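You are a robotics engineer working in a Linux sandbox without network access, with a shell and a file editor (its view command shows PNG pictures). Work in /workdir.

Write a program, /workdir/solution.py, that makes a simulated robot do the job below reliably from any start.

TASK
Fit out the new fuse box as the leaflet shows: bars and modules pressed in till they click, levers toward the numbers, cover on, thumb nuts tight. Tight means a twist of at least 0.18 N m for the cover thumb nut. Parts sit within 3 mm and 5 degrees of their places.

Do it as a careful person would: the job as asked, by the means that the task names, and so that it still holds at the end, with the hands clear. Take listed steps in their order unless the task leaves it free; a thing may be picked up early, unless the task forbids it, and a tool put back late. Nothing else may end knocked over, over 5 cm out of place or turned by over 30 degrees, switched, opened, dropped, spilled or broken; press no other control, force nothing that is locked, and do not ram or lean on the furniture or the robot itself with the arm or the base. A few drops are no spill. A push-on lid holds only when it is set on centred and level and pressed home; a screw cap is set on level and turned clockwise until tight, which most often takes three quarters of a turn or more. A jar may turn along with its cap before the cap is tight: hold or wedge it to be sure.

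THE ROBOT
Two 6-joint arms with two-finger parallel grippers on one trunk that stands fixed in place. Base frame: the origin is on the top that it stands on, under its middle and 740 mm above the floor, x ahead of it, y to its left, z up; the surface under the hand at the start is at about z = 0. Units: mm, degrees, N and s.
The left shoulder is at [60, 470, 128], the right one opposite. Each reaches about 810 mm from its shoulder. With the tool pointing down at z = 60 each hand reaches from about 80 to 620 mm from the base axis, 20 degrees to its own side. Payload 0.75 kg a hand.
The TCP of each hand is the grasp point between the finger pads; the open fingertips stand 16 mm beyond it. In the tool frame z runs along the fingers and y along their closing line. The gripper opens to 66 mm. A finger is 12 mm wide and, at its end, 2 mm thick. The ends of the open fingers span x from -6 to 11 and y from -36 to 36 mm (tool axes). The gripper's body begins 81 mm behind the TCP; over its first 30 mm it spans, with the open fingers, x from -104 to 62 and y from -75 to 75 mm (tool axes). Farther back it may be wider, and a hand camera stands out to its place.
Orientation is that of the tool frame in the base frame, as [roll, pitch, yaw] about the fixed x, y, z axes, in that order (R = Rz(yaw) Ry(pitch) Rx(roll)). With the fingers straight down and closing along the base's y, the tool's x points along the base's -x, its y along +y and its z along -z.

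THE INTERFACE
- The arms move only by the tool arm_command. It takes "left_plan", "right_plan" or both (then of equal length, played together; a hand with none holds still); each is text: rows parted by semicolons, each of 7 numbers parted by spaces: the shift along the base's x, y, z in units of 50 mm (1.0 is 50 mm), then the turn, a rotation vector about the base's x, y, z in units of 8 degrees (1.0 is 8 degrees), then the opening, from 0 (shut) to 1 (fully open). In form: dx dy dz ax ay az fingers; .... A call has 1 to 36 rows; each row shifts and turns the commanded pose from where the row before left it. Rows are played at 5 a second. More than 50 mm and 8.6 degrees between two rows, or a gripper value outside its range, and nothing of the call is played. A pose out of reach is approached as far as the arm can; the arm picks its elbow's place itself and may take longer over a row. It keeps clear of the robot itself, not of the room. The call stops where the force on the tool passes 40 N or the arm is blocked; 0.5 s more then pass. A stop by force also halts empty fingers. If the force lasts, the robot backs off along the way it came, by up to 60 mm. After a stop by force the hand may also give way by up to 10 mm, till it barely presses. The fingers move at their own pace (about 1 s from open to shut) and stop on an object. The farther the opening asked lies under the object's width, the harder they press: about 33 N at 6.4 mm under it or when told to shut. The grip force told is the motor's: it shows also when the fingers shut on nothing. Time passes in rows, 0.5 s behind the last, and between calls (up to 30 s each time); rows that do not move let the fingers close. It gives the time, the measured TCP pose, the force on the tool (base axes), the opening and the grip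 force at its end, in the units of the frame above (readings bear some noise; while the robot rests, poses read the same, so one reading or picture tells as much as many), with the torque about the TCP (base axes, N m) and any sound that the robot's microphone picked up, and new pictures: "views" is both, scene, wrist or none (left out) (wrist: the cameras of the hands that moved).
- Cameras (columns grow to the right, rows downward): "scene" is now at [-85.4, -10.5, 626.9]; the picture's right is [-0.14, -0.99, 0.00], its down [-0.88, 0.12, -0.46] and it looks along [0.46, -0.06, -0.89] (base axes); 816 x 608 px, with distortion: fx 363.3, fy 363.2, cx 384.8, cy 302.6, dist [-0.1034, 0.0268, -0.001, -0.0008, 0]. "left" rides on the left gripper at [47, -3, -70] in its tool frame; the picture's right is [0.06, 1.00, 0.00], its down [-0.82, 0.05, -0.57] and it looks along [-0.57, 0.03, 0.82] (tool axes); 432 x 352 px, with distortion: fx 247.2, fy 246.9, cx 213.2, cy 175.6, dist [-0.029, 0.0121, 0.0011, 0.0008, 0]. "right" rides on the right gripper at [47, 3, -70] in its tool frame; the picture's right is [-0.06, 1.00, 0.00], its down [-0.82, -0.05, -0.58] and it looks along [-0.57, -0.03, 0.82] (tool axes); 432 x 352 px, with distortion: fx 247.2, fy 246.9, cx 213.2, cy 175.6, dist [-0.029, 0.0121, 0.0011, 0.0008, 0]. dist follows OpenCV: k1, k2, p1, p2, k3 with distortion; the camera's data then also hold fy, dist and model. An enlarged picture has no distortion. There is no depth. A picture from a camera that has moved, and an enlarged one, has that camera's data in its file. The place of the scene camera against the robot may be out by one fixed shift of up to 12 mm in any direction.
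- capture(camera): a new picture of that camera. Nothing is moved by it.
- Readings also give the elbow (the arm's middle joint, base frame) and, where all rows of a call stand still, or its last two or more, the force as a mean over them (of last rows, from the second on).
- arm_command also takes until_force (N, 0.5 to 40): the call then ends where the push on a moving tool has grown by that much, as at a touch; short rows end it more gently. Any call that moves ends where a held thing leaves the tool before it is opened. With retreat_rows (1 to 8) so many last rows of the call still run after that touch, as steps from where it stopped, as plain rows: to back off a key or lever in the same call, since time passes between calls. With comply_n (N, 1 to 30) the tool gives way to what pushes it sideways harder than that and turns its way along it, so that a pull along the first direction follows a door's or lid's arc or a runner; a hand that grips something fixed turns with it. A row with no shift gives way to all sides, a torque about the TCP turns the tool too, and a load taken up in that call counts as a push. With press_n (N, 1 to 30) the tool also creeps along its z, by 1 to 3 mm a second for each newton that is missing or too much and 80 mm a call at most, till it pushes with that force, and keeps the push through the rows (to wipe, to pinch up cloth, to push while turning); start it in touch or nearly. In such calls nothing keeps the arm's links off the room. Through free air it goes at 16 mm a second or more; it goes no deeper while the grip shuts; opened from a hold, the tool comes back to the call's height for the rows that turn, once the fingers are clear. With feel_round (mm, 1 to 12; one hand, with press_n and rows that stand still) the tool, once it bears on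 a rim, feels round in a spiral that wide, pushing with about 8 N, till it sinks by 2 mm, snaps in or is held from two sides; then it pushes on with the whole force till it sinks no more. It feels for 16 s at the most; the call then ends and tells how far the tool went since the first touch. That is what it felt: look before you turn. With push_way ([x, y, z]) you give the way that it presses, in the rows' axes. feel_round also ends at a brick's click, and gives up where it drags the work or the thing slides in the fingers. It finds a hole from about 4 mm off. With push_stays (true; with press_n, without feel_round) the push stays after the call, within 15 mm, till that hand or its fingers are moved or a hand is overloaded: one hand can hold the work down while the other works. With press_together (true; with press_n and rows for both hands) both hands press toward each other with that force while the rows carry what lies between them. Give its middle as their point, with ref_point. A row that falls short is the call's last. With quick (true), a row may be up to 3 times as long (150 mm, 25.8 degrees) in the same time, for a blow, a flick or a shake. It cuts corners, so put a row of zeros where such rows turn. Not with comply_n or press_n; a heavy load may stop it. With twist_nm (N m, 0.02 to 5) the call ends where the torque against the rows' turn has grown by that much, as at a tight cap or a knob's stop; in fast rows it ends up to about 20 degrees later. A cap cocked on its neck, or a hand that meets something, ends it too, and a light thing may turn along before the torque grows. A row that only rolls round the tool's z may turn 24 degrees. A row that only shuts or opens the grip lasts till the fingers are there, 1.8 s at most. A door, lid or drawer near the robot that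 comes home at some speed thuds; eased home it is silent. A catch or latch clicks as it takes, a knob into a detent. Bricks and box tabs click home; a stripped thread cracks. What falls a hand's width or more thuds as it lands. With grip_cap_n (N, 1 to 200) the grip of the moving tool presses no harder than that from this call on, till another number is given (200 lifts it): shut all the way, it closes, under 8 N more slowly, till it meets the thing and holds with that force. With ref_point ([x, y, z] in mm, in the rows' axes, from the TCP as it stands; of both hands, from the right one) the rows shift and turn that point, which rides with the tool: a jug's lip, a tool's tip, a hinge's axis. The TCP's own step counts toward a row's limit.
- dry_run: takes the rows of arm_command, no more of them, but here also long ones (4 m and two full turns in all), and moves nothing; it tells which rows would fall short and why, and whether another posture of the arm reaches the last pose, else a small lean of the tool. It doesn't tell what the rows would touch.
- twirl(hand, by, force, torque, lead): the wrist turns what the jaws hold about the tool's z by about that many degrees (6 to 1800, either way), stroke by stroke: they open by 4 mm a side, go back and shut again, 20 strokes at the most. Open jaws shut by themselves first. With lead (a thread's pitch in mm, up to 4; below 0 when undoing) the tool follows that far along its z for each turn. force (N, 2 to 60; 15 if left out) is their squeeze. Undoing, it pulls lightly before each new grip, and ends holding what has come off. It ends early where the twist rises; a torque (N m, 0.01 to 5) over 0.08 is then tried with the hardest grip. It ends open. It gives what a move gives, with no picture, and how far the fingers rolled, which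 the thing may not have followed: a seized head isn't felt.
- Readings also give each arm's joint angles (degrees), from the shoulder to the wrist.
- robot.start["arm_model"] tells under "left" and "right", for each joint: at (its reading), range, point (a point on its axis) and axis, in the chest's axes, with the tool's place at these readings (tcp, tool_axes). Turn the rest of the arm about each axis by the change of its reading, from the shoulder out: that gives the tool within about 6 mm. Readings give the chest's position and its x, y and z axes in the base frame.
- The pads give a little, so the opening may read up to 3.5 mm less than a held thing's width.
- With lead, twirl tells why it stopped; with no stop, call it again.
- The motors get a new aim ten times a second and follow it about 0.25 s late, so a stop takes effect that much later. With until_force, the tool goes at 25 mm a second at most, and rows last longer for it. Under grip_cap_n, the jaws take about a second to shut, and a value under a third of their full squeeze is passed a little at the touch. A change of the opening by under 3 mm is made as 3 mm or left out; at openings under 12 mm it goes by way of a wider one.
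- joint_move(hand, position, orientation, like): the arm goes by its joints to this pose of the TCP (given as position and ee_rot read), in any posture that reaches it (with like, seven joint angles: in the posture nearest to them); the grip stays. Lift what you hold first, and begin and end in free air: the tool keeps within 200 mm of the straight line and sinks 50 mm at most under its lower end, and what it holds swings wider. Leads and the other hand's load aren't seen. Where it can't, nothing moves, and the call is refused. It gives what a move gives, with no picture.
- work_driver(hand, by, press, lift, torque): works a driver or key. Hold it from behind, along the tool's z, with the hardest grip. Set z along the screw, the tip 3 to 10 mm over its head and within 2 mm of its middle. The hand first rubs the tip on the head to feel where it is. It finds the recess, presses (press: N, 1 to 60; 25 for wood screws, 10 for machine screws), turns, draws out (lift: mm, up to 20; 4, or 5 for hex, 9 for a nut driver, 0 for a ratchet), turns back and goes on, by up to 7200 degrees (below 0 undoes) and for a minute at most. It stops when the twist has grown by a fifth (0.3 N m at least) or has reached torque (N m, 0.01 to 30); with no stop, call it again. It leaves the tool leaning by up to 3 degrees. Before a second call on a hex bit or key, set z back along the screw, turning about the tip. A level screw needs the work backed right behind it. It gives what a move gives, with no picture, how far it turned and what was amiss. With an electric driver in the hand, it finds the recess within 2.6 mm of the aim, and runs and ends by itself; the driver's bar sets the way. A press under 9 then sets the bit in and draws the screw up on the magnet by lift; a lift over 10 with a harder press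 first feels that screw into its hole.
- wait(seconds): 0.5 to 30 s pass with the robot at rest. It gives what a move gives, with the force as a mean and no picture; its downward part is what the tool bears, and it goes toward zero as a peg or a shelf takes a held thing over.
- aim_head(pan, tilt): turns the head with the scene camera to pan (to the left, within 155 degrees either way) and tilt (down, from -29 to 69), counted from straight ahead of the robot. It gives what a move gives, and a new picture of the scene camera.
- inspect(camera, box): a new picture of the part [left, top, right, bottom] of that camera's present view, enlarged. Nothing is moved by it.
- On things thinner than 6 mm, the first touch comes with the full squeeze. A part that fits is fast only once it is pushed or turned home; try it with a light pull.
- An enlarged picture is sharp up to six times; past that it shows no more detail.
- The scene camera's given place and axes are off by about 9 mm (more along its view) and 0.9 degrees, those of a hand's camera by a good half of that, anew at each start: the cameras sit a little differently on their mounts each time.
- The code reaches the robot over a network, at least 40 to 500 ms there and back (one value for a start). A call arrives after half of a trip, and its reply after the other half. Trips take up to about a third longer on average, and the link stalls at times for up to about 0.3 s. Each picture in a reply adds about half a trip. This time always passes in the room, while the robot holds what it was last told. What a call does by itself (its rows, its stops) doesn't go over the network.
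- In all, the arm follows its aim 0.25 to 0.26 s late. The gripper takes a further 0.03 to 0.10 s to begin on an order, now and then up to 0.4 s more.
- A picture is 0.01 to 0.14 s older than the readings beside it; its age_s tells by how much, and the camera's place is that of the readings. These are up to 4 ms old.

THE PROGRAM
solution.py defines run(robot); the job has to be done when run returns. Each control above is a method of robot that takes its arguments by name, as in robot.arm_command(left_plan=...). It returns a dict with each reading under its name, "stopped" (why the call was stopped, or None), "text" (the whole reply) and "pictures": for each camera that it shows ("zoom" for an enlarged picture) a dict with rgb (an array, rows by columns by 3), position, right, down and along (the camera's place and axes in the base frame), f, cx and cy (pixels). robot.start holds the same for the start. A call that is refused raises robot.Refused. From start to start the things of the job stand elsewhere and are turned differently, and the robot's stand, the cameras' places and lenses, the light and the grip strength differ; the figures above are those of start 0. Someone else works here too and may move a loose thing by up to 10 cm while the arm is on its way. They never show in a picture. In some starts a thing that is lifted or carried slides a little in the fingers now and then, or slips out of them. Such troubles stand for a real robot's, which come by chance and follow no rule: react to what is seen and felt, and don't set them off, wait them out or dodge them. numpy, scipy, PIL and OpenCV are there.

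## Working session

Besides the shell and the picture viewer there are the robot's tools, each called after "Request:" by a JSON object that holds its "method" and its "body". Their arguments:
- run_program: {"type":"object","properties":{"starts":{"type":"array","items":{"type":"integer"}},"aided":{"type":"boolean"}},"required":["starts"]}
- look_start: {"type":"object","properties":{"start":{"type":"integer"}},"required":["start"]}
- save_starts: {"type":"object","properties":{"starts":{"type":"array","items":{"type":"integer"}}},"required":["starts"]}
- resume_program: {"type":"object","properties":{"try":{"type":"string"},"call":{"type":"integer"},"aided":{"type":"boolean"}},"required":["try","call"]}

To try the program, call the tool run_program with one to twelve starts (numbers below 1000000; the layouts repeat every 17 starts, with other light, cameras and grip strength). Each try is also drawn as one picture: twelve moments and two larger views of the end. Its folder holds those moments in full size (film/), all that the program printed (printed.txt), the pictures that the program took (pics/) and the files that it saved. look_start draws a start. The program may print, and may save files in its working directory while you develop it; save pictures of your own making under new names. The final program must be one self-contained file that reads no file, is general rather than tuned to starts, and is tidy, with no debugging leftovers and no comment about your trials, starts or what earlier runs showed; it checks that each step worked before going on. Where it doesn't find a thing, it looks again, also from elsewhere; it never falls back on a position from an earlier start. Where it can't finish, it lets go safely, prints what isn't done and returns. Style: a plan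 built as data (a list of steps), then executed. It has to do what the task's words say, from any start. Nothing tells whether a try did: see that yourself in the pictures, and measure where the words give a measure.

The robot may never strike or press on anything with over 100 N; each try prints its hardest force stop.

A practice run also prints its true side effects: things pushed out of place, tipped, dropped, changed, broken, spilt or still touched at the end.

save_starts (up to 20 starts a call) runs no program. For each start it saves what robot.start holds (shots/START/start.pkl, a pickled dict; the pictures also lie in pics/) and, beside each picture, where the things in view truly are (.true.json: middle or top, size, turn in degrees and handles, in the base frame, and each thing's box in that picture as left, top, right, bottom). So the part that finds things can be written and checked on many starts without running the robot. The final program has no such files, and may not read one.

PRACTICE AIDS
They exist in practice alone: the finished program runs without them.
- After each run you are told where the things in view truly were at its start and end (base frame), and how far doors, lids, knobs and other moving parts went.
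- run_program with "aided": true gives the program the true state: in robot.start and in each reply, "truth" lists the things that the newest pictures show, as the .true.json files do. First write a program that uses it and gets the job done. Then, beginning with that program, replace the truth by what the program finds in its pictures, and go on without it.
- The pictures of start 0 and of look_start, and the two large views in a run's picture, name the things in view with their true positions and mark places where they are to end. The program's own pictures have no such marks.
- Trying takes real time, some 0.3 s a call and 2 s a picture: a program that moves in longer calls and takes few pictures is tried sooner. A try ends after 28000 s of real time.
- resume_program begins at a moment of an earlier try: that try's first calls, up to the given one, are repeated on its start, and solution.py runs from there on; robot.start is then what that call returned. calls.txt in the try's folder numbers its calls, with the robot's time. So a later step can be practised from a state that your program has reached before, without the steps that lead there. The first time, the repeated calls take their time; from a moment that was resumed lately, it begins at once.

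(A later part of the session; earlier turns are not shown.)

```bash
cd /workdir && cat src/i_job.py; cat crop.py; cat p1.py
```

```text
# ---------------------------------------------------------------------------
# The job
# ---------------------------------------------------------------------------

@dataclass
class Load:
    """A part in a hand, its pose in the tool's frame, and its shape as the hand's camera sees it."""
    step: Step
    grip: Grip
    in_hand: np.ndarray
    shape: Shape


class Job:
    def __init__(self, robot):
        self.robot, self.arms = robot, [Arm(robot, hand) for hand in SHOULDERS]
        self.table = Table(robot, self.arms)
        self.failed_grips, self.seen_base = [], None

    # Getting to know the table

    def prepare(self):
        table = self.table
        park(self.arms)
        base = self.find_base()
        calibration = Calibration(table, base)
        calibration.solve()
        self.survey()
        room = table.room()
        for arm in self.arms:
            calibration.measure(arm, room)
            park([arm], room)
        note("calibrated", calibration.values, table.base[:3, 3])
        self.survey()

    def find_base(self):
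        for effort, pan in itertools.product((2, 4), self.table.pans):
            self.table.face(pan)
            fit = self.table.find(BASE, effort=effort)
            if fit:
                return fit
        raise Trouble("the base is not found")

    def survey(self):
        table, views = self.table, []
        table.leaflets = []
        for pan in table.pans:
            table.face(pan)
            table.find_leaflets()
            table.find_parts([step for step in PLAN if step not in table.seated and (not views or step not in table.loose)])
            views.append(table.view)
            note("survey", pan, len(table.leaflets), view=table.view, draw=table.things() + [(LEAFLET.shape, T) for T in table.leaflets])
        table.map_clutter(views)
        table.face(table.pans[0])

    def look_again(self):
        """Has the head find the base and the loose parts anew, since something is not as it was."""
        table, held = self.table, [arm.load.step for arm in self.arms if arm.load]
        park(self.arms, table.room())
        table.face(table.pans[0])
        table.follow_base()
        wanted = [step for step in PLAN if step not in table.seated + held]
        for pan in table.pans:
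            table.face(pan)
            table.find_parts(wanted)
            wanted = [step for step in wanted if step not in table.loose]
            note("again", pan, [step.name for step in wanted], view=table.view, draw=table.things())
            if not wanted:
                break

    # Moving parts

    def hover(self, arm, T, heights, room):
        """Goes to the greatest height over a pose that the arm can reach."""
        park([other for other in self.arms if other is not arm], room)
        postures = joints_for(arm.shoulder, raised(T, np.array(heights, float)))
        margins = joint_margin(postures)
        if margins.max() < -2:
            raise Trouble("the place is out of reach")
        arm.follow(passage(arm, room, postures[np.argmax(margins >= min(2, margins.max()))]), 2)

    def rise(self, arm, height):
        tool = arm.tool
        heights = np.arange(height, 0, -5.0)
        heights = heights[joint_margin(joints_for(arm.shoulder, raised(tool, heights))) > -3]
        if len(heights):
            arm.glide(raised(tool, heights[0]), rest=0)

    def sight_loose(self, arm, step, T, doubt):
        """The pose of a loose part near T, as the hand's camera sees it."""
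        view, _ = arm.look()
        kind, tool = step.kind, view.T @ inverse(arm.mount)
        others = [(shape, P) for shape, P in self.table.things(step) if in_line(view, shape, P, kind.shape, T)]
        others.append((fingers(round(arm.width)), tool))
        level = moved(T, 0.6 * difference(kind.levelled(T), T))
        near, far = (sight(view, kind.shape, level, spreads(d, d, 0.8, 0.35, 0.35, 0.2 if kind is NUT else 0.7 * d), others, tries)
                     for d, tries in ((doubt, 1), (9, 2)))
        fit = far if far.quality > 1.12 * near.quality else near
        colours = colour_match(view, kind.shape, fit.T, others)
        note("loose", step.name, near.quality, far.quality, colours, difference(fit.T, T), view=view, draw=[(kind.shape, fit.T), others[-1]])
        if fit.quality * np.sqrt(max(colours, 0)) < 0.24:
            raise Trouble("it is not where it was seen")
        return fit.T

    def sight_load(self, arm, view, others=()):
        """Sees how the part sits in the hand. It is taken to have slid only where that fits the picture better."""
        load, tool = arm.load, view.T @ inverse(arm.mount)
        if not arm.holds:
            raise Trouble("it is not between the fingers")
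        T, others = tool @ load.in_hand, [(fingers(round(arm.width)), tool), *others]
        kept, slid = (np.linalg.inv(swayed(apply(tool, FINGER_END), T, spreads(*errors, axes=tool)))
                      for errors in ((0.6, 0.5, 0.6, 0.4, 0.7, 0.4), (3.5, 0.6, 3.5, 0.8, 7, 0.8)))
        near, far = fit_edges(view, load.shape, T, kept, others, (3, 2, 2)), sight(view, load.shape, T, slid, others, 2)
        fit = far if far.quality > 1.15 * near.quality else near
        note("load", near.quality, far.quality, arm.width, difference(inverse(tool) @ fit.T, load.in_hand), view=view, draw=[(load.shape, fit.T), others[0]])
        if size(difference(fit.T, T)) > 0.7:
            T, load.in_hand = fit.T, inverse(tool) @ fit.T
        return T

    def pick(self, step, arm, grip):
        table, shape = self.table, step.kind.shape
        T, arm.opening = table.loose[step], grip.opening
        heights = np.array([90.0, 75, 60, 45, 35])
        seen = apply(inverse(raised(T @ grip.T, heights) @ arm.mount), apply(T, shape.middle)[None])[:, 0]
        self.hover(arm, T @ grip.T, heights[(size(seen[:, :2]) < 0.55 * seen[:, 2]) | (heights < 40)], table.room())
        for height, doubt in ((28, 5), (10, 2), (0, 1.5)):
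            T = self.sight_loose(arm, step, T, doubt)
            arm.reach(raised(T @ shift(z=grip.beside) @ grip.T, height), 2.5 if height > 10 else 1.3)
            note("at", height, difference(arm.tool, raised(T @ shift(z=grip.beside) @ grip.T, height)), arm.reply[arm.hand + "_force"])
        if grip.beside:
            arm.glide(T @ shift(z=-1.2) @ grip.T, step=2, rest=2)
        T = self.sight_loose(arm, step, T, 1.5)
        off = difference(inverse(arm.tool) @ T, inverse(grip.T))
        note("grip", off)
        if size(off[:3]) > 4.5:
            raise Trouble("the fingers are not at it")
        arm.set_opening(0)
        arm.load = Load(step, grip, moved(inverse(grip.T), off * (1, 0, 1, 0, 1, 0)), shape)
        del table.loose[step]
        view, _ = arm.look()
        T = self.sight_load(arm, view)
        arm.load.shape = as_seen(view, shape, T, [(fingers(round(arm.width)), T @ inverse(arm.load.in_hand))])
        self.rise(arm, 85)
        self.sight_load(arm, arm.look()[0])

    def let_go(self, arm, height):
        """Opens the fingers and draws them straight up."""
        arm.set_opening(arm.load.grip.opening)
        arm.load = None
        arm.glide(raised(arm.tool, 25), step=12, rest=0)
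        self.rise(arm, height - 25)

    def set_down(self, arm, T):
        load, table = arm.load, self.table
        self.hover(arm, T @ inverse(load.in_hand), (70, 55, 40), table.room())
        self.sight_load(arm, arm.look()[0])
        tool = T @ inverse(load.in_hand)
        arm.reach(raised(tool, 10), 2.5)
        arm.glide(raised(tool, -3), step=4, touching=True)
        note("down", difference(arm.tool, tool), arm.reply[arm.hand + "_force"])
        table.loose[load.step] = T
        self.let_go(arm, 35)
        table.loose[load.step] = load.step.kind.levelled(self.sight_loose(arm, load.step, T, 3))
        self.rise(arm, 45)

    def fetch(self, step):
        """Brings the part, by way of other places if need be, into a hand that can seat it."""
        table = self.table
        for _ in range(6):
            held = any(arm.load for arm in self.arms)
            if not held and step not in table.loose:
                raise Trouble("it is not found")
            leg = route(self.arms, step, table.loose.get(step), table.base @ step.seat, table.room(step), self.failed_grips)
            note("leg", step.name, leg.arm.hand, held or step.kind.grips.index(leg.grip), leg.cost, leg.final, leg.to[:3, 3], leg.to[2, :3])
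            if not held:
                self.pick(step, leg.arm, leg.grip)
            if leg.final:
                return leg.arm, inverse(table.base) @ leg.to
            self.set_down(leg.arm, leg.to)
        raise Trouble("it does not get nearer to its seat")

    # Seating parts

    def sight_base(self, arm, view, doubt, others):
        """The base's pose as the hand's camera sees it. It stands on the table, so its height and tilt are well known."""
        table, tool = self.table, view.T @ inverse(arm.mount)
        others = [(fingers(round(arm.width)), tool), *others]
        expected = moved(self.seen_base, 0.4 * difference(BASE.levelled(self.seen_base), self.seen_base))
        prior = spreads(doubt, doubt, 0.9, 0.25, 0.25, doubt / 3)
        fit = fit_edges(view, table.box, expected, prior, others, (4, 2, 2))
        if doubt > 2 or fit.quality < 0.35:
            fit = max(fit, sight(view, table.box, expected, spreads(5, 5, 1.2, 0.3, 0.3, 2), others, 2), key=lambda fit: fit.quality)
        note("base", fit.quality, difference(fit.T, self.seen_base), view=view, draw=[(table.box, fit.T), *others])
        if fit.quality < 0.25:
            raise Trouble("the base is not where it was seen")
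        self.seen_base = fit.T

    def offset(self, arm, seat, doubt=1.2):
        """How far the held part is off its seat, in the base's axes."""
        view, _ = arm.look()
        part = self.sight_load(arm, view, [(self.table.box, self.seen_base)])
        self.sight_base(arm, view, doubt, [(arm.load.shape, part)])
        return difference(inverse(self.seen_base) @ part, seat)

    def over_seat(self, arm, seat, x, z):
        """The tool's pose that holds the part that far from its seat."""
        return self.seen_base @ shift(x, 0, z) @ seat @ inverse(arm.load.in_hand)

    def line_up(self, arm, seat, x, z, within):
        for _ in range(4):
            arm.glide(self.over_seat(arm, seat, x, z), rest=2, step=15)
            off = self.offset(arm, seat) - (x, 0, z, 0, 0, 0)
            note("line", x, z, off)
            if size(off[:2]) < within and abs(off[2]) < 4 and size(off[3:]) < 1.5:
                break

    def approach(self, arm, seat):
        """Brings the held part over its seat, or beside it where it has a neighbour."""
        table, way = self.table, arm.load.step.fastening
        self.seen_base = table.base
        self.hover(arm, self.over_seat(arm, seat, way.beside, 0), way.over + np.array([12, 6, 0]), table.room())
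        off = self.offset(arm, seat, 3)
        note("hover", off)
        if size(off[:2] - (way.beside, 0)) > 2.5 or size(off[3:]) > 1.5:
            self.line_up(arm, seat, way.beside, way.over, 2.5)
        self.line_up(arm, seat, way.beside * 0.7, way.stages[0], 3.0)

    def lower(self, arm, seat):
        """Lets the part down into its guides; tells whether it has found them."""
        way = arm.load.step.fastening
        self.line_up(arm, seat, way.beside * 0.15, way.stages[1], 1.6)
        arm.glide(*(self.over_seat(arm, seat, -0.04 * way.beside, z) for z in (way.stages[1] - 3, way.resting - 2)),
                  step=4, rest=2, touching=True)
        off = self.offset(arm, seat)
        note("lowered", off, arm.reply[arm.hand + "_force"], arm.clicked)
        return arm.clicked or (off[2] < way.guided + 3 * (np.abs(off[:2]).max() < 1.0) and size(off[:2]) < 3.5)

    def click_in(self, arm, seat):
        """Presses the part harder and harder till it clicks; tells whether it is home."""
        height = np.inf
        for force in (10, 14, 18, 22, 27, 32, 36):
            arm.press(apply(self.seen_base, seat[:3, 3]), force)
            off = self.offset(arm, seat)
            note("pressed", force, arm.clicked, off, arm.reply[arm.hand + "_force"])
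            if arm.clicked and (off[2] < 1.2 or off[2] > height - 0.3):
                break
            if not arm.clicked and (size(off[3:]) > 5 or (force > 20 and off[2] > arm.load.step.fastening.guided)):
                return False
            height = off[2]
        if arm.clicked or off[2] < 1.2:
            self.let_go(arm, 45)
        return arm.load is None

    def lay_on(self, arm, seat):
        self.let_go(arm, 45)
        return True

    def screw_on(self, arm, seat):
        for _ in range(3):
            reply = arm.take(self.robot.twirl(hand=arm.hand, by=1800, lead=1.0, torque=0.28, force=20))
            note("twirled", reply["stopped"], reply["text"].replace("\n", " | ")[-400:])
            if reply["stopped"]:
                break
        self.let_go(arm, 45)
        return True

    def check_seat(self, arm, step, seat):
        """How far the part that was let go is off its seat."""
        view, _ = arm.look()
        part, tool = self.seen_base @ seat, view.T @ inverse(arm.mount)
        self.sight_base(arm, view, 1.2, [(step.kind.shape, part)])
        fit = sight(view, step.kind.shape, self.seen_base @ seat, spreads(1, 1, 1.5, 0.7, 2.5, 1, axes=self.seen_base),
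                    [(self.table.box, self.seen_base), (fingers(round(arm.width)), tool)])
        off = difference(inverse(self.seen_base) @ fit.T, seat)
        note("seated", step.name, fit.quality, off, view=view, draw=[(step.kind.shape, fit.T)])
        self.table.base = BASE.levelled(moved(self.table.base, 0.5 * difference(self.seen_base, self.table.base)))
        return off

    def install(self, step):
        arm, seat = self.fetch(step)
        self.approach(arm, seat)
        arm.clicked = False
        for _ in range(5):
            if self.lower(arm, seat) and getattr(self, step.fastening.action)(arm, seat):
                self.check_seat(arm, step, seat)
                self.table.seated.append(step)
                self.rise(arm, 30)
                return
            arm.glide(raised(arm.tool, step.fastening.stages[1] - step.fastening.resting), step=8)
        raise Trouble("it does not go home")

    def recover(self):
        """Draws the hands up, sees what they hold and looks the table over."""
        for arm in self.arms:
            if arm.load and not arm.holds:
                arm.load = None
            if not arm.load:
                arm.set_opening(max(arm.opening, arm.width + 12, 30) if arm.opening == 0 else arm.opening)
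            if arm.tool[2, 3] < 170:
                self.rise(arm, 180 - arm.tool[2, 3])
        self.look_again()

    def carry_out(self, step):
        for attempt in range(5):
            try:
                if attempt:
                    self.recover()
                return self.install(step)
            except Trouble as trouble:
                reason = trouble
                note("TROUBLE", step.name, str(trouble))
        raise reason
from lib import *
# crop.py out scale cols  file:shape ...   raw and overlay crops round the first drawn thing
def both(path,shape,scale,k=0,margin=14):
    v,P=noted(path);T=P[k]
    a=draw(v,[(shape,T)],scale,crop=margin*scale,r=14);uv=v.project(apply(T,shape.vertices))*scale
    im=cv2.resize(v.rgb[:,:,::-1],None,fx=scale,fy=scale,interpolation=cv2.INTER_CUBIC);lo=np.maximum(uv.min(0)-margin*scale,0).astype(int);hi=(uv.max(0)+margin*scale).astype(int)
    return np.hstack([im[lo[1]:hi[1],lo[0]:hi[0]],a])
def row(ims):
    h=max(i.shape[0] for i in ims);return np.hstack([np.pad(i,((0,h-i.shape[0]),(0,4),(0,0))) for i in ims])
def col(ims):
    w=max(i.shape[1] for i in ims);return np.vstack([np.pad(i,((0,4),(0,w-i.shape[1]),(0,0))) for i in ims])
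from lib import *
import cProfile,pstats
class R: pass
r=R();r.Refused=Exception;job=restore(r,'runs/025_start19/state_prep.pkl');t=job.table
def go():
    for st in PLAN:
        t0=time.time();room=t.room(st);t1=time.time()
        try: leg=route(job.arms,st,t.loose[st],t.base@st.seat,room,[]);print(st.name,leg.arm.hand,st.kind.grips.index(leg.grip),round(leg.cost,1),leg.final,round(t1-t0,1),round(time.time()-t1,1))
        except Trouble as e: print(st.name,e)
cProfile.run('go()','/tmp/p');pstats.Stats('/tmp/p').sort_stats('tottime').print_stats(8)
```

```bash
cd /workdir/runs/026_start19 && ls | head -30 && grep -vE ' (load|base|calibration|find|survey|at|loose) ' log.txt | cut -c1-260
```

```text
calls.txt
film
film.png
log.txt
n0016.jpg
n0016.pkl
n0017.jpg
n0017.pkl
n0018.jpg
n0018.pkl
n0019.jpg
n0019.pkl
n0020.jpg
n0020.pkl
n0021.jpg
n0021.pkl
n0022.jpg
n0022.pkl
n0023.jpg
n0023.pkl
n0024.jpg
n0024.pkl
n0025.jpg
n0025.pkl
n0026.jpg
n0026.pkl
n0027.jpg
n0027.pkl
n0028.jpg
n0028.pkl
35 c89 t169 calibrated [12.7 10.5  0.8  9.5 -0.2 -5.4  1.4  0.1 -0.8  0.2  0.   0.   1.  -0.1  2.7 -0.5  3.6  5.6 -0.5 -0.5 -0.   0.1  0.3  0.5 -0.7 -0.1 -0.2  3.  -1.4  2.4 -3.4  0.7 -3.8  0.  -0.3  0.2 -0.  -0.  -1.2] [251.5 -45.8   0. ]
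53 c120 t202 STATE prep call 120
54 c120 t202 leg neutral bar left 38 31.07 False [484.  255.1   7. ] [0. 1. 0.]
62 c129 t216 grip [-0.7 -1.  -0.5  0.4 -0.2  0.6]
66 c137 t230 down [ 0.6  0.3  0.1 -0.4 -0.2  0.2] [-0.7, 1.5, 7.6]
68 c142 t235 leg neutral bar left 37 16.09 False [530.1 415.    0. ] [0. 0. 1.]
76 c151 t252 grip [ 0.9 -0.5 -0.2  0.3 -0.4  0.6]
80 c159 t267 down [ 0.9  0.7  0.5  0.3 -0.4 -0.1] [-1.8, 0.9, 6.3]
82 c164 t272 leg neutral bar left 0 2.48 True [306.4   7.9  35.5] [0. 0. 1.]
90 c174 t287 grip [0.2 0.8 0.1 0.1 0.  0. ]
95 c180 t300 hover [ 0.4 -3.4 61.9  0.2  0.3 -0.3]
98 c182 t303 line 0.00 50 [ 0.5 -0.8 -1.1  0.7  0.2  0. ]
101 c184 t305 line 0.00 24 [-1.6  1.1  0.5  0.3  0.1 -0.1]
104 c186 t307 line 0.00 12 [-0.7 -0.1 -0.7 -0.  -0.   0.2]
107 c188 t310 lowered [-0.6 -0.   2.3 -0.1  0.3  0. ] [0.5, -0.5, 3.6] False
110 c191 t313 pressed 10 False [-1.1 -0.1  2.3 -0.2  0.3 -0.5] [-0.4, 0.5, 3.5]
113 c194 t317 pressed 14 False [-1.3 -0.2  2.2 -0.2  0.2 -0.6] [-0.5, 0.7, 5.2]
116 c197 t320 pressed 18 True [-0.9 -0.5  1.1 -0.1  0.7 -0.7] [-0.6, 0.4, 0.7]
118 c201 t325 seated neutral bar 0.64 [-1.5  0.3  2.5  0.7  1.4 -0.4]
119 c202 t327 STATE 0 call 202
120 c203 t327 TRUTH {'neutral bar': [0.0, -1.0, 0.0, 0.0, 0.0, 0.0]}
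121 c203 t327 leg earth bar left 14 31.82 False [485.9 427.6   7. ] [0. 1. 0.]
129 c212 t340 grip [ 0.1  0.9 -2.8  0.1 -0.2  0.1]
133 c220 t352 down [-0.1  1.  -0.1  0.2 -0.2  0. ] [-3.3, 0.4, 7.8]
135 c225 t358 leg earth bar left 37 18.13 False [  75.2 -155.9    0. ] [0. 0. 1.]
143 c234 t372 grip [ 0.9  0.7  0.1 -0.   0.1 -0. ]
147 c242 t388 down [-0.1 -0.3 -0.  -0.5 -0.1 -0.2] [-0.7, 3.0, 4.6]
149 c247 t394 leg earth bar right 0 1.21 True [318.3 -83.2  35.5] [0. 0. 1.]
157 c256 t413 grip [ 0.3  0.2 -0.1  0.3  0.1 -0.4]
162 c262 t421 hover [ 1.9  0.1 63.6  0.3 -0.2 -0.8]
165 c264 t423 line 0.00 24 [-1.2  0.8 -0.8  0.2  0.1  0.6]
168 c266 t425 line 0.00 12 [-1.6  1.9  1.2  0.3  0.1  0.6]
171 c268 t428 line 0.00 12 [-0.2  2.4 -0.6  0.2  0.5 -0. ]
174 c270 t430 line 0.00 12 [ 0.2  2.3  0.2 -0.1  0.1 -0.4]
177 c272 t432 line 0.00 12 [-0.1  1.8 -0.8 -0.1 -0.  -0.3]
180 c274 t434 lowered [-0.7  0.7  3.   0.1 -0.6 -0.2] [-1.0, -0.6, 9.3] False
183 c277 t438 pressed 10 False [ 1.1 -0.2  0.3 -0.2 -1.2 -0. ] [-0.4, 0.6, 5.3]
186 c280 t441 pressed 14 True [ 0.6 -0.2 -1.1 -0.  -1.3 -0. ] [1.5, 1.9, 2.0]
188 c284 t446 seated earth bar 0.56 [-0.6 -0.4  1.1 -0.5  0.1 -0.1]
189 c285 t448 STATE 1 call 285
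190 c286 t448 TRUTH {'neutral bar': [0.0, -1.0, 0.0, 0.0, 0.0, 0.0], 'earth bar': [-0.0, 0.0, 0.0, 0.0, 0.0, 0.0]}
191 c286 t448 leg main switch right 18 27.43 False [ 490.5 -310.9   17.6] [1. 0. 0.]
199 c294 t460 grip [-0.2  0.1  0.4 -0.1  0.  -0.1]
203 c302 t473 down [ 2.2  0.3  0.7  0.1 -0.3 -0.2] [-0.8, -0.4, 5.9]
205 c307 t479 leg main switch right 10 15.31 False [ 450.1 -312.2    0. ] [0. 0. 1.]
213 c315 t489 grip [ 0.4 -0.6  0.7 -0.1 -0.1 -0.3]
217 c323 t505 down [ 1.9  0.6  0.5  0.  -0.3 -0.1] [-1.0, -1.2, 6.4]
219 c328 t511 leg main switch right 1 2.44 True [241.7  25.9  23.3] [0. 0. 1.]
227 c336 t525 grip [ 0.8 -1.1 -0.9  0.  -0.   0.2]
232 c342 t534 hover [-1.3 -3.3 71.1  0.2 -0.1 -0.4]
235 c344 t537 line 0.00 60 [ 3.1  1.9 -1.6  0.  -0.1 -0.1]
238 c346 t539 line 0.00 60 [1.5 0.7 0.2 0.2 0.1 0. ]
241 c348 t541 line 0.00 28 [ 1.8 -0.4 -0.4  0.   0.   0.2]
244 c350 t543 line 0.00 15 [ 1.6 -0.1  1.6  0.1  0.3  0.3]
247 c352 t545 line 0.00 15 [ 2.9  0.1  0.4 -0.1 -0.4 -0.2]
250 c354 t547 line 0.00 15 [ 1.6  1.4 -0.8  0.1 -0.1  0. ]
253 c356 t549 line 0.00 15 [ 2.7  0.7 -1.1  0.1 -0.1 -0.1]
256 c358 t552 lowered [ 1.3 -0.1  6.4  0.5  0.1 -0.2] [-0.6, 0.4, 3.4] False
259 c361 t556 pressed 10 False [ 1.  -0.   4.7  0.5  0.1 -0.2] [1.8, 4.0, 0.8]
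262 c364 t560 pressed 14 False [ 1.1 -0.   4.5  0.6  0.2 -0.3] [-0.7, 0.9, -1.2]
265 c367 t563 pressed 18 True [ 1.1 -0.1  0.4  0.7  0.3 -0. ] [2.1, 2.8, -2.6]
267 c371 t568 seated main switch 0.58 [ 0.5  0.2  0.5  0.7  0.6 -0.4]
268 c372 t570 STATE 2 call 372
269 c373 t570 TRUTH {'neutral bar': [0.0, -1.0, 0.0, 0.0, 0.0, 0.0], 'earth bar': [-0.0, 0.0, 0.0, 0.0, 0.0, 0.0], 'main switch': [0.0, -0.0, 1.0, 0.0, 0.0, 0.0]}
270 c373 t570 leg earth leakage switch right 22 26.96 False [   8.1 -192.7   17.6] [1. 0. 0.]
278 c382 t583 grip [-0.4  1.1 -0.5 -0.  -0.1 -0.3]
282 c390 t594 down [-0.8  0.7 -0.5  0.1  0.   0.2] [-0.5, -4.5, 12.3]
284 c395 t600 leg earth leakage switch right 10 14.67 False [  57.5 -204.9    0. ] [0. 0. 1.]
292 c403 t610 grip [ 0.9  0.3 -0.7  0.   0.4 -0.1]
296 c411 t627 down [ 0.8  2.  -0.9  0.4 -0.1 -0.1] [1.5, -2.7, 7.5]
298 c416 t633 leg earth leakage switch right 1 1.36 True [246.1 -10.   23.3] [0. 0. 1.]
306 c424 t647 grip [ 0.6  0.4  0.4 -0.3  0.1 -0.1]
311 c430 t657 hover [ 4.6 -1.2 95.1  0.1 -0.4  0.1]
314 c432 t660 line 4.20 32 [ 1.6 -0.  -2.2 -0.  -0.3 -0.5]
317 c434 t662 line 0.90 15 [ 2.8 -1.1 -0.3  0.   0.1  0.1]
320 c436 t664 line 0.90 15 [ 2.  -1.  -0.8 -0.  -0.   0.1]
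323 c438 t666 line 0.90 15 [ 1.7 -0.8 -0.7 -0.1  0.   0.2]
326 c440 t668 line 0.90 15 [ 2.5  1.2 -0.1  0.4 -0.3 -0.4]
329 c442 t671 lowered [ 0.1  0.5  6.3  0.4  0.5 -0.1] [-0.1, -2.6, 3.7] False
332 c445 t675 pressed 10 False [ 0.2  0.5  5.4  0.3  0.4 -0.1] [-0.1, 0.5, -1.5]
335 c448 t678 pressed 14 False [ 0.6  0.5  3.9  0.2  0.3 -0.1] [-0.3, 1.1, -2.3]
338 c451 t682 pressed 18 False [ 0.6  0.4  3.9  0.2  0.4 -0.1] [1.3, 4.2, -0.2]
341 c454 t686 pressed 22 False [ 0.7  0.5  3.7  0.1  0.5 -0.1] [0.4, 0.3, -3.4]
344 c457 t689 pressed 27 True [0.8 0.4 0.6 0.  0.5 0.1] [-0.3, -0.2, -4.5]
346 c461 t694 seated earth leakage switch 0.61 [ 0.6  0.3  0.8 -0.   0.4  0.2]
347 c462 t696 STATE 3 call 462
348 c463 t696 TRUTH {'neutral bar': [0.0, -1.0, 0.0, 0.0, 0.0, 0.0], 'earth bar': [-0.0, 0.0, 0.0, 0.0, 0.0, 0.0], 'main switch': [0.0, -0.0, 1.0, 0.0, 0.0, 0.0], 'earth leakage switch': [1.0, 0.0, 1.0, 0.0, 0.0, 1.0]}
349 c463 t696 leg yellow breaker right 1 1.34 True [249.4 -37.1  23.3] [0. 0. 1.]
357 c471 t707 grip [ 0.2 -0.2 -0.6  0.   0.1 -0.2]
362 c477 t716 hover [ 5.5 -1.3 95.6  0.  -0.5 -0.1]
365 c479 t719 line 4.20 32 [ 1.4 -0.6  0.1  0.1  0.1  0.1]
368 c481 t721 line 0.90 15 [ 2.5  0.2 -0.7  0.1  0.  -0.1]
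371 c483 t723 line 0.90 15 [ 2.6 -0.5 -0.7 -0.1 -0.2 -0.1]
374 c485 t725 line 0.90 15 [ 0.3 -0.1 -0.1  0.1  0.2 -0.1]
377 c487 t728 lowered [ 0.8 -0.9  6.6  0.1  0.1  0.2] [-0.5, -1.8, 4.6] False
380 c490 t731 pressed 10 False [ 0.7 -1.   5.6  0.   0.   0.1] [-0.8, -0.6, -2.0]
383 c493 t735 pressed 14 False [ 1.  -1.   3.7  0.1  0.   0.1] [-0.1, -0.2, -3.3]
386 c496 t739 pressed 18 False [ 1.  -1.   3.6  0.1 -0.   0.1] [-0.7, -0.2, -3.5]
389 c499 t742 pressed 22 False [ 1.1 -1.   3.5  0.1 -0.   0.2] [-0.8, -0.4, -1.2]
392 c502 t746 pressed 27 True [ 1.2 -0.9  0.8  0.1  0.   0.2] [0.7, 1.6, -0.4]
394 c506 t751 seated yellow breaker 0.54 [ 0.5 -0.   0.6  0.8  0.8 -0.1]
395 c507 t752 STATE 4 call 507
396 c508 t752 TRUTH {'neutral bar': [0.0, -1.0, 0.0, 0.0, 0.0, 0.0], 'earth bar': [-0.0, 0.0, 0.0, 0.0, 0.0, 0.0], 'main switch': [0.0, -0.0, 1.0, 0.0, 0.0, 0.0], 'earth leakage switch': [1.0, 0.0, 1.0, 0.0, 0.0, 1.0], 'yellow breaker': [1.0, -0.0, 1.0, 0.0, 0
397 c508 t752 leg blue breaker right 1 1.07 True [251.7 -55.   23.3] [0. 0. 1.]
405 c516 t763 grip [-0.2  0.2 -0.   0.1  0.1 -0.2]
410 c522 t771 hover [ 7.  -1.8 93.1 -0.4 -0.3 -0.2]
413 c524 t774 line 4.20 32 [ 0.3  1.   0.3  0.1 -0.1 -0.4]
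416 c526 t776 line 0.90 15 [ 1.7  1.6  0.6  0.3  0.1 -0. ]
419 c528 t779 line 0.90 15 [ 1.4 -1.1 -1.3 -0.3  0.3 -0.1]
422 c530 t781 line 0.90 15 [ 2.6 -0.6  0.   0.1 -0.4 -0.2]
425 c532 t783 line 0.90 15 [ 1.6 -0.4 -0.1  0.   0.   0.5]
428 c534 t786 lowered [ 0.1  0.   5.7  0.1  0.5 -0. ] [0.1, -0.7, 5.1] False
431 c537 t789 pressed 10 False [ 0.2 -0.   4.2  0.2  0.5 -0.1] [1.0, 0.3, 1.3]
434 c540 t793 pressed 14 False [ 0.5 -0.   2.7  0.2  0.6 -0.1] [0.1, 1.2, 3.0]
437 c543 t797 pressed 18 False [ 0.5  0.   2.6  0.2  0.7 -0.1] [0.0, 0.1, 2.4]
440 c546 t800 pressed 22 True [ 0.7 -0.  -0.2  0.2  0.6  0.1] [0.2, 2.3, -3.1]
442 c550 t805 seated blue breaker 0.54 [0.5 0.  0.4 0.2 0.8 0.1]
443 c551 t807 STATE 5 call 551
444 c552 t807 TRUTH {'neutral bar': [0.0, -1.0, 0.0, 0.0, 0.0, 0.0], 'earth bar': [-0.0, 0.0, 0.0, 0.0, 0.0, 0.0], 'main switch': [0.0, -0.0, 1.0, 0.0, 0.0, 0.0], 'earth leakage switch': [1.0, 0.0, 1.0, 0.0, 0.0, 1.0], 'yellow breaker': [1.0, -0.0, 1.0, 0.0, 0
445 c552 t807 leg orange breaker right 1 1.40 True [254.1 -73.1  23.3] [0. 0. 1.]
453 c560 t819 grip [ 0.6 -0.8 -0.7  0.1 -0.  -0. ]
458 c566 t828 hover [ 5.9 -1.9 95.4 -0.1 -0.3 -0.1]
461 c568 t831 line 4.20 32 [ 1.6  0.8  0.1 -0.1  0.   0.1]
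464 c570 t833 line 0.90 15 [ 1.4  1.3 -0.3  0.  -0.1 -0. ]
467 c572 t835 line 0.90 15 [ 2.6  0.3 -0.9  0.1 -0.1 -0.2]
470 c574 t837 line 0.90 15 [ 1.3 -1.3  0.3  0.1  0.2 -0.1]
473 c576 t839 line 0.90 15 [ 1.3 -1.1  0.6  0.1  0.1 -0.1]
476 c578 t842 lowered [ 0.8 -0.4  5.6 -0.2  0.4 -0. ] [-1.7, -2.1, 8.2] False
479 c581 t846 pressed 10 False [ 0.9 -0.4  4.1 -0.   0.4  0.1] [-0.6, 0.4, 1.2]
482 c584 t850 pressed 14 True [ 0.9 -0.4  0.3 -0.2  0.   0.4] [-0.1, 1.3, -2.0]
484 c588 t854 seated orange breaker 0.55 [0.3 0.  0.3 0.2 0.6 0.1]
485 c589 t856 STATE 6 call 589
486 c590 t856 TRUTH {'neutral bar': [0.0, -1.0, 0.0, 0.0, 0.0, 0.0], 'earth bar': [-0.0, 0.0, 0.0, 0.0, 0.0, 0.0], 'main switch': [0.0, -0.0, 1.0, 0.0, 0.0, 0.0], 'earth leakage switch': [1.0, 0.0, 1.0, 0.0, 0.0, 1.0], 'yellow breaker': [1.0, -0.0, 1.0, 0.0, 0
487 c590 t856 leg green breaker right 1 0.88 True [256.6 -91.1  23.3] [0. 0. 1.]
495 c599 t868 grip [-0.9  0.7  0.1 -0.2  0.1 -0.1]
500 c605 t876 hover [10.1 -0.1 95.1 -0.  -0.1 -0. ]
503 c607 t878 line 6.00 82 [ 2.8  0.7  1.1  0.2  0.1 -0.3]
506 c609 t880 line 6.00 82 [ 2.5 -0.1 -1.1 -0.1  0.1 -0. ]
509 c611 t883 line 4.20 32 [-0.4 -0.9  1.2  0.2 -0.1 -0.1]
512 c613 t885 line 0.90 15 [ 1.2  0.3  0.2  0.1 -0.2  0.2]
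515 c615 t888 lowered [ 0.5 -0.1  5.7  0.1  0.1  0.1] [-2.9, -2.9, 9.1] False
518 c618 t892 pressed 10 False [ 0.5 -0.2  5.1 -0.2  0.1  0.2] [-0.5, -1.0, 0.9]
521 c621 t895 pressed 14 True [ 0.9 -0.1  0.9 -0.4 -0.3  0.2] [-0.2, -2.1, -2.8]
523 c625 t900 seated green breaker 0.54 [ 0.4  0.3  0.9  0.1 -0.  -0.2]
524 c626 t902 STATE 7 call 626
525 c627 t902 TRUTH {'neutral bar': [0.0, -1.0, 0.0, 0.0, 0.0, 0.0], 'earth bar': [-0.0, 0.0, 0.0, 0.0, 0.0, 0.0], 'main switch': [0.0, -0.0, 1.0, 0.0, 0.0, 0.0], 'earth leakage switch': [1.0, 0.0, 1.0, 0.0, 0.0, 1.0], 'yellow breaker': [1.0, -0.0, 1.0, 0.0, 0
526 c627 t902 leg purple breaker right 1 1.20 True [ 259.1 -108.9   23.3] [0. 0. 1.]
534 c635 t913 grip [-0.3  0.  -0.7 -0.3  0.1 -0.4]
539 c641 t921 hover [ 9.6  0.  93.7 -0.3 -0.2 -0.4]
542 c643 t924 line 6.00 82 [ 1.1  1.1  0.5  0.2  0.1 -0.2]
545 c645 t927 line 4.20 32 [ 1.9  0.   2.   0.2 -0.2  0.1]
548 c647 t929 line 0.90 15 [ 1.1 -1.  -0.1  0.1 -0.2  0.2]
551 c649 t932 lowered [ 0.5 -0.2  5.2  0.3  0.4 -0.2] [-0.8, -2.0, 7.3] False
554 c652 t935 pressed 10 False [ 0.7 -0.2  4.1  0.3  0.5 -0.2] [1.7, 3.6, 1.4]
557 c655 t939 pressed 14 False [ 0.5 -0.1  1.6  0.5  0.7 -0.1] [1.5, 3.0, 1.5]
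560 c658 t943 pressed 18 True [ 0.7 -0.1  0.3  0.5  1.   0.1] [2.6, 3.1, 1.0]
562 c662 t948 seated purple breaker 0.52 [ 0.6  0.   0.6  0.6  1.2 -0.1]
563 c663 t949 STATE 8 call 663
564 c664 t949 TRUTH {'neutral bar': [0.0, -1.0, 0.0, 0.0, 0.0, 0.0], 'earth bar': [-0.0, 0.0, 0.0, 0.0, 0.0, 0.0], 'main switch': [0.0, -0.0, 1.0, 0.0, 0.0, 0.0], 'earth leakage switch': [1.0, 0.0, 1.0, 0.0, 0.0, 1.0], 'yellow breaker': [1.0, -0.0, 1.0, 0.0, 0
565 c664 t949 leg blank module right 15 14.82 False [ 304.3 -463.4    0. ] [0. 0. 1.]
573 c672 t961 grip [ 0.5 -0.1 -0.1 -0.1 -0.4  0.2]
577 c680 t976 down [-0.4 -0.2 -0.3  0.1 -0.1  0. ] [-1.7, 0.1, 10.9]
579 c685 t982 leg blank module right 1 1.15 True [ 261.3 -126.6   23.3] [0. 0. 1.]
587 c693 t993 grip [-0.4 -0.7 -0.9 -0.8 -0.2 -0.1]
592 c699 t1004 hover [ 9.  -1.2 92.9 -0.1 -0.5 -0.1]
595 c701 t1007 line 6.00 82 [ 0.4  1.5  2.   0.8 -0.1  0.1]
598 c703 t1009 line 4.20 32 [ 1.2  0.4 -0.1  0.2 -0.1 -0.1]
601 c705 t1012 line 0.90 15 [ 2.6  0.  -0.1  0.1 -0.2  0.1]
604 c707 t1014 line 0.90 15 [ 1.2 -0.3 -1.1  0.1  0.2 -0. ]
607 c709 t1016 lowered [ 1.4  1.   4.9  0.3  0.3 -0.4] [-0.8, -1.9, 5.2] False
610 c712 t1020 pressed 10 False [ 1.5  1.   3.9  0.1  0.4 -0.3] [-1.7, -1.9, 2.5]
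613 c715 t1024 pressed 14 False [ 1.6  0.9  2.7 -0.   0.3 -0.3] [-0.9, -0.8, -0.2]
616 c718 t1028 pressed 18 False [ 2.   0.9 -0.2 -0.2  0.2 -0.2] [1.6, 1.0, 1.0]
619 c721 t1031 pressed 22 True [ 2.   0.1 -0.9 -0.2  0.2 -0.2] [-1.5, 0.2, 0.0]
621 c725 t1036 seated blank module 0.56 [ 0.7  0.2  0.6 -0.4  1.9  0. ]
622 c726 t1037 STATE 9 call 726
623 c727 t1037 TRUTH {'neutral bar': [0.0, -1.0, 0.0, 0.0, 0.0, 0.0], 'earth bar': [-0.0, 0.0, 0.0, 0.0, 0.0, 0.0], 'main switch': [0.0, -0.0, 1.0, 0.0, 0.0, 0.0], 'earth leakage switch': [1.0, 0.0, 1.0, 0.0, 0.0, 1.0], 'yellow breaker': [1.0, -0.0, 1.0, 0.0, 
624 c727 t1037 leg cover left 0 1.79 True [250.4 -46.3  30.2] [0. 0. 1.]
632 c736 t1055 grip [ 0.3  0.1  0.2 -0.2 -0.   0. ]
637 c742 t1065 hover [-1.1 -5.  69.5 -0.2 -0.2 -0.6]
640 c744 t1067 line 0.00 60 [-1.5  1.1 -1.5 -0.1  0.1  0.1]
643 c746 t1070 line 0.00 36 [-1.   1.7 -0.9  0.   0.3  0.4]
646 c748 t1072 line 0.00 23 [-1.4  0.3 -1.1 -0.2  0.4  0.3]
649 c750 t1075 lowered [ 0.3  0.1 -0.3 -0.1 -0.3 -0. ] [0.7, -0.4, 5.7] False
651 c754 t1079 seated cover 0.67 [ 0.7  0.  -0.5  0.8 -0.9  0.1]
652 c755 t1081 STATE 10 call 755
653 c756 t1081 TRUTH {'cover': [1.0, -0.0, 1.0, 0.0, 0.0, 0.0], 'earth bar': [-0.0, 0.0, 0.0, 0.0, 0.0, 0.0], 'main switch': [0.0, -0.0, 1.0, 0.0, 0.0, 0.0], 'earth leakage switch': [1.0, 0.0, 1.0, 0.0, 0.0, 1.0], 'yellow breaker': [1.0, -0.0, 1.0, 0.0, 0.0, 0
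654 c756 t1081 leg first thumb nut left 5 1.98 True [178.2  42.8  74.2] [0. 0. 1.]
662 c766 t1096 grip [-0.4  0.2  0.1  0.1  0.   0. ]
667 c772 t1106 hover [-0.7 -0.9 47.9  0.4  0.3 -0.1]
670 c774 t1108 line 0.00 22 [ 0.5 -1.2  2.1  0.4  0.1 -0.1]
673 c776 t1110 line 0.00 15 [-0.9  0.1  0.7 -0.1 -0.2  0.3]
676 c778 t1113 lowered [-0.9 -0.5  6.6 -0.2  0.2  0.1] [-0.9, 5.0, 11.9] False
677 c779 t1179 twirled None t_mean force: [-0.11, -0.14, 0.1] | right_moment: [-0.01, 0.01, 0.03] | right_gripper_width: 58.9 | right_finger_force: 0.2 | right_joint angles: [-11.3, -35.1, 0.0, 113.3, -3.3, 36.5, -41.8] | right_elbow: [-61.9, -445.8, 407.9] | 
678 c780 t1247 twirled None t_mean force: [-0.18, -0.03, -0.07] | right_moment: [0.04, 0.01, 0.02] | right_gripper_width: 58.9 | right_finger_force: 0.1 | right_joint angles: [-11.3, -35.1, 0.0, 113.3, -3.3, 36.5, -41.8] | right_elbow: [-61.9, -445.8, 407.9] |
679 c781 t1321 twirled None ht_mean force: [0.14, -0.05, 0.09] | right_moment: [0.02, -0.01, 0.02] | right_gripper_width: 58.9 | right_finger_force: 0.0 | right_joint angles: [-11.3, -35.1, 0.0, 113.3, -3.3, 36.5, -41.8] | right_elbow: [-61.9, -445.8, 407.9] |
681 c785 t1325 seated first thumb nut 0.69 [-1.  -0.3 -1.  -0.9  2.2  0.1]
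682 c786 t1327 STATE 11 call 786
683 c787 t1327 TRUTH {'cover': [1.0, -0.0, 1.0, 0.0, 0.0, 0.0], 'earth bar': [-0.0, 0.0, 0.0, 0.0, 0.0, 0.0], 'main switch': [0.0, -0.0, 1.0, 0.0, 0.0, 0.0], 'earth leakage switch': [1.0, 0.0, 1.0, 0.0, 0.0, 1.0], 'yellow breaker': [1.0, -0.0, 1.0, 0.0, 0.0, 0
684 c787 t1327 leg second thumb nut left 57 15.82 False [ 106.9 -167.2    0. ] [0. 0. 1.]
692 c796 t1345 grip [-1.2  0.3 -1.4 -0.2 -0.1 -0.1]
696 c804 t1360 down [ 0.7  0.6 -1.  -0.3 -0.  -0. ] [0.2, 0.6, 3.2]
698 c809 t1365 leg second thumb nut right 0 0.55 True [ 204.4 -152.    74.2] [0. 0. 1.]
706 c818 t1384 grip [ 0.   0.2  0.5 -0.1  0.   0.1]
711 c824 t1391 hover [ 1.7  1.4 46.1 -0.3 -0.3 -0.3]
714 c826 t1394 line 0.00 22 [-0.8  1.1  1.   0.2  0.4  0.1]
717 c828 t1396 line 0.00 15 [-0.1  0.5  0.2  0.1  0.3  0.3]
720 c830 t1398 lowered [-0.2 -0.3  5.6 -0.1 -0.   0.1] [-1.2, -2.7, 13.1] False
721 c831 t1461 twirled None right_mean force: [0.41, 0.51, -0.37] | right_moment: [-0.05, 0.01, -0.01] | right_gripper_width: 39.0 | right_finger_force: 0.1 | right_joint angles: [67.2, 4.4, 0.0, 110.5, -4.2, 68.0, 143.6] | right_elbow: [91.9, -393.9, 423.0] |
722 c832 t1523 twirled None right_mean force: [0.28, -0.08, 0.32] | right_moment: [-0.07, 0.07, -0.03] | right_gripper_width: 37.9 | right_finger_force: 0.0 | right_joint angles: [67.0, 4.5, 0.0, 110.8, -4.1, 67.6, 151.3] | right_elbow: [92.1, -393.9, 422.0] |
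725 c837 t1564 seated second thumb nut 0.66 [-0.8 -0.6  0.8 -0.7  0.9 -0.4]
726 c838 t1566 STATE 12 call 838
727 c839 t1566 TRUTH {'cover': [1.0, -0.0, 1.0, 0.0, 0.0, 0.0], 'earth bar': [-0.0, 0.0, 0.0, 0.0, 0.0, 0.0], 'main switch': [0.0, -0.0, 1.0, 0.0, 0.0, 0.0], 'earth leakage switch': [1.0, 0.0, 1.0, 0.0, 0.0, 1.0], 'yellow breaker': [1.0, -0.0, 1.0, 0.0, 0.0, 0
```

```bash
cd /workdir/runs/026_start19 && awk '/^c[0-9]+ twirl/{p=1;print;next} /^c[0-9]+ /{p=0} p' replies.txt | grep -vE 'right_(joint|elbow|mean)|left_(joint|elbow)|chest|head' | cut -c1-400; cat printed.txt | head -30
```

```text
c779 twirl {'hand': 1, 'by': 1800, 'lead': 1.0, 'torque': 0.28, 'force': 20}
time_s: 1178.8
left_position: [173.1, 41.0, 95.7]
left_ee_rot: [178.4, 0.0, -47.1]
left_force: [-0.9, 2.8, -0.5]
left_mean force: [-0.58, 1.56, -1.89]
left_moment: [-0.1, -0.07, 0.0]
left_gripper_width: 37.9
left_finger_force: 0.1
right_position: [403.0, -545.4, 386.1]
right_ee_rot: [-122.7, 39.7, -125.8]
right_force: [0.3, -0.7, -1.2]
right_moment: [-0.01, 0.01, 0.03]
right_gripper_width: 58.9
right_finger_force: 0.2
fingers rolled: 1080.0
strokes: 7
c780 twirl {'hand': 1, 'by': 1800, 'lead': 1.0, 'torque': 0.28, 'force': 20}
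time_s: 1246.6
left_position: [170.1, 44.5, 93.5]
left_ee_rot: [178.5, -0.2, -45.1]
left_force: [0.1, -0.7, -0.9]
left_mean force: [0.69, -1.51, -0.81]
left_moment: [-0.13, -0.02, 0.02]
left_gripper_width: 65.5
left_finger_force: 0.1
right_position: [403.0, -545.5, 386.1]
right_ee_rot: [-122.7, 39.7, -125.8]
right_force: [0.4, -0.4, 0.0]
right_moment: [0.04, 0.01, 0.02]
right_gripper_width: 58.9
right_finger_force: 0.1
fingers rolled: 720.0
strokes: 5
c781 twirl {'hand': 1, 'by': 1800, 'lead': 1.0, 'torque': 0.28, 'force': 20}
time_s: 1321.2
left_position: [174.1, 40.6, 95.6]
left_ee_rot: [178.4, -0.2, -51.2]
left_force: [-0.6, 1.9, 0.0]
left_mean force: [-0.38, 1.85, -0.29]
left_moment: [-0.02, 0.05, 0.0]
left_gripper_width: 66.0
left_finger_force: 0.2
right_position: [403.0, -545.5, 386.1]
right_ee_rot: [-122.7, 39.7, -125.8]
right_force: [-0.4, 0.1, 0.4]
right_moment: [0.02, -0.01, 0.02]
right_gripper_width: 58.9
right_finger_force: 0.0
fingers rolled: 360.0
strokes: 5
c831 twirl {'hand': 1, 'by': 1800, 'lead': 1.0, 'torque': 0.28, 'force': 20}
time_s: 1461.4
left_position: [405.8, 540.3, 393.0]
left_ee_rot: [-156.4, 65.0, -142.9]
left_force: [0.0, 0.5, 0.2]
left_mean force: [0.2, -0.03, -0.11]
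left_moment: [0.0, -0.01, -0.01]
left_gripper_width: 39.8
left_finger_force: 0.1
right_position: [206.0, -157.3, 97.6]
right_ee_rot: [178.6, 4.6, 105.2]
right_force: [0.3, -0.1, -0.8]
right_moment: [-0.05, 0.01, -0.01]
right_gripper_width: 39.0
right_finger_force: 0.1
fingers rolled: 960.0
strokes: 6
c832 twirl {'hand': 1, 'by': 1800, 'lead': 1.0, 'torque': 0.28, 'force': 20}
time_s: 1522.6
left_position: [405.7, 540.4, 393.1]
left_ee_rot: [-156.4, 65.1, -142.9]
left_force: [-0.7, 0.0, 0.3]
left_mean force: [0.04, 0.01, -0.15]
left_moment: [0.02, 0.0, 0.02]
left_gripper_width: 39.8
left_finger_force: 0.2
right_position: [206.5, -158.0, 95.2]
right_ee_rot: [178.2, 4.3, 97.2]
right_force: [0.4, -0.3, 0.6]
right_moment: [-0.07, 0.07, -0.03]
right_gripper_width: 37.9
right_finger_force: 0.0
fingers rolled: 910.0
strokes: 6
c833 twirl {'hand': 1, 'by': 1800, 'lead': 1.0, 'torque': 0.28, 'force': 20}
time_s: 1560.0
left_position: [405.7, 540.4, 393.1]
left_ee_rot: [-156.4, 65.1, -142.9]
left_force: [-0.1, -0.2, -0.1]
left_mean force: [-0.12, 0.01, -0.21]
left_moment: [0.0, 0.01, 0.0]
left_gripper_width: 39.8
left_finger_force: 0.2
right_position: [207.6, -157.1, 94.9]
right_ee_rot: [-175.6, 0.9, -164.5]
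right_force: [1.0, -0.5, 0.2]
right_moment: [-0.06, 0.0, -0.02]
right_gripper_width: 38.2
right_finger_force: 0.1
fingers rolled: 319.0
strokes: 4
stopped: the twist at the wrist rose to the torque asked for
```

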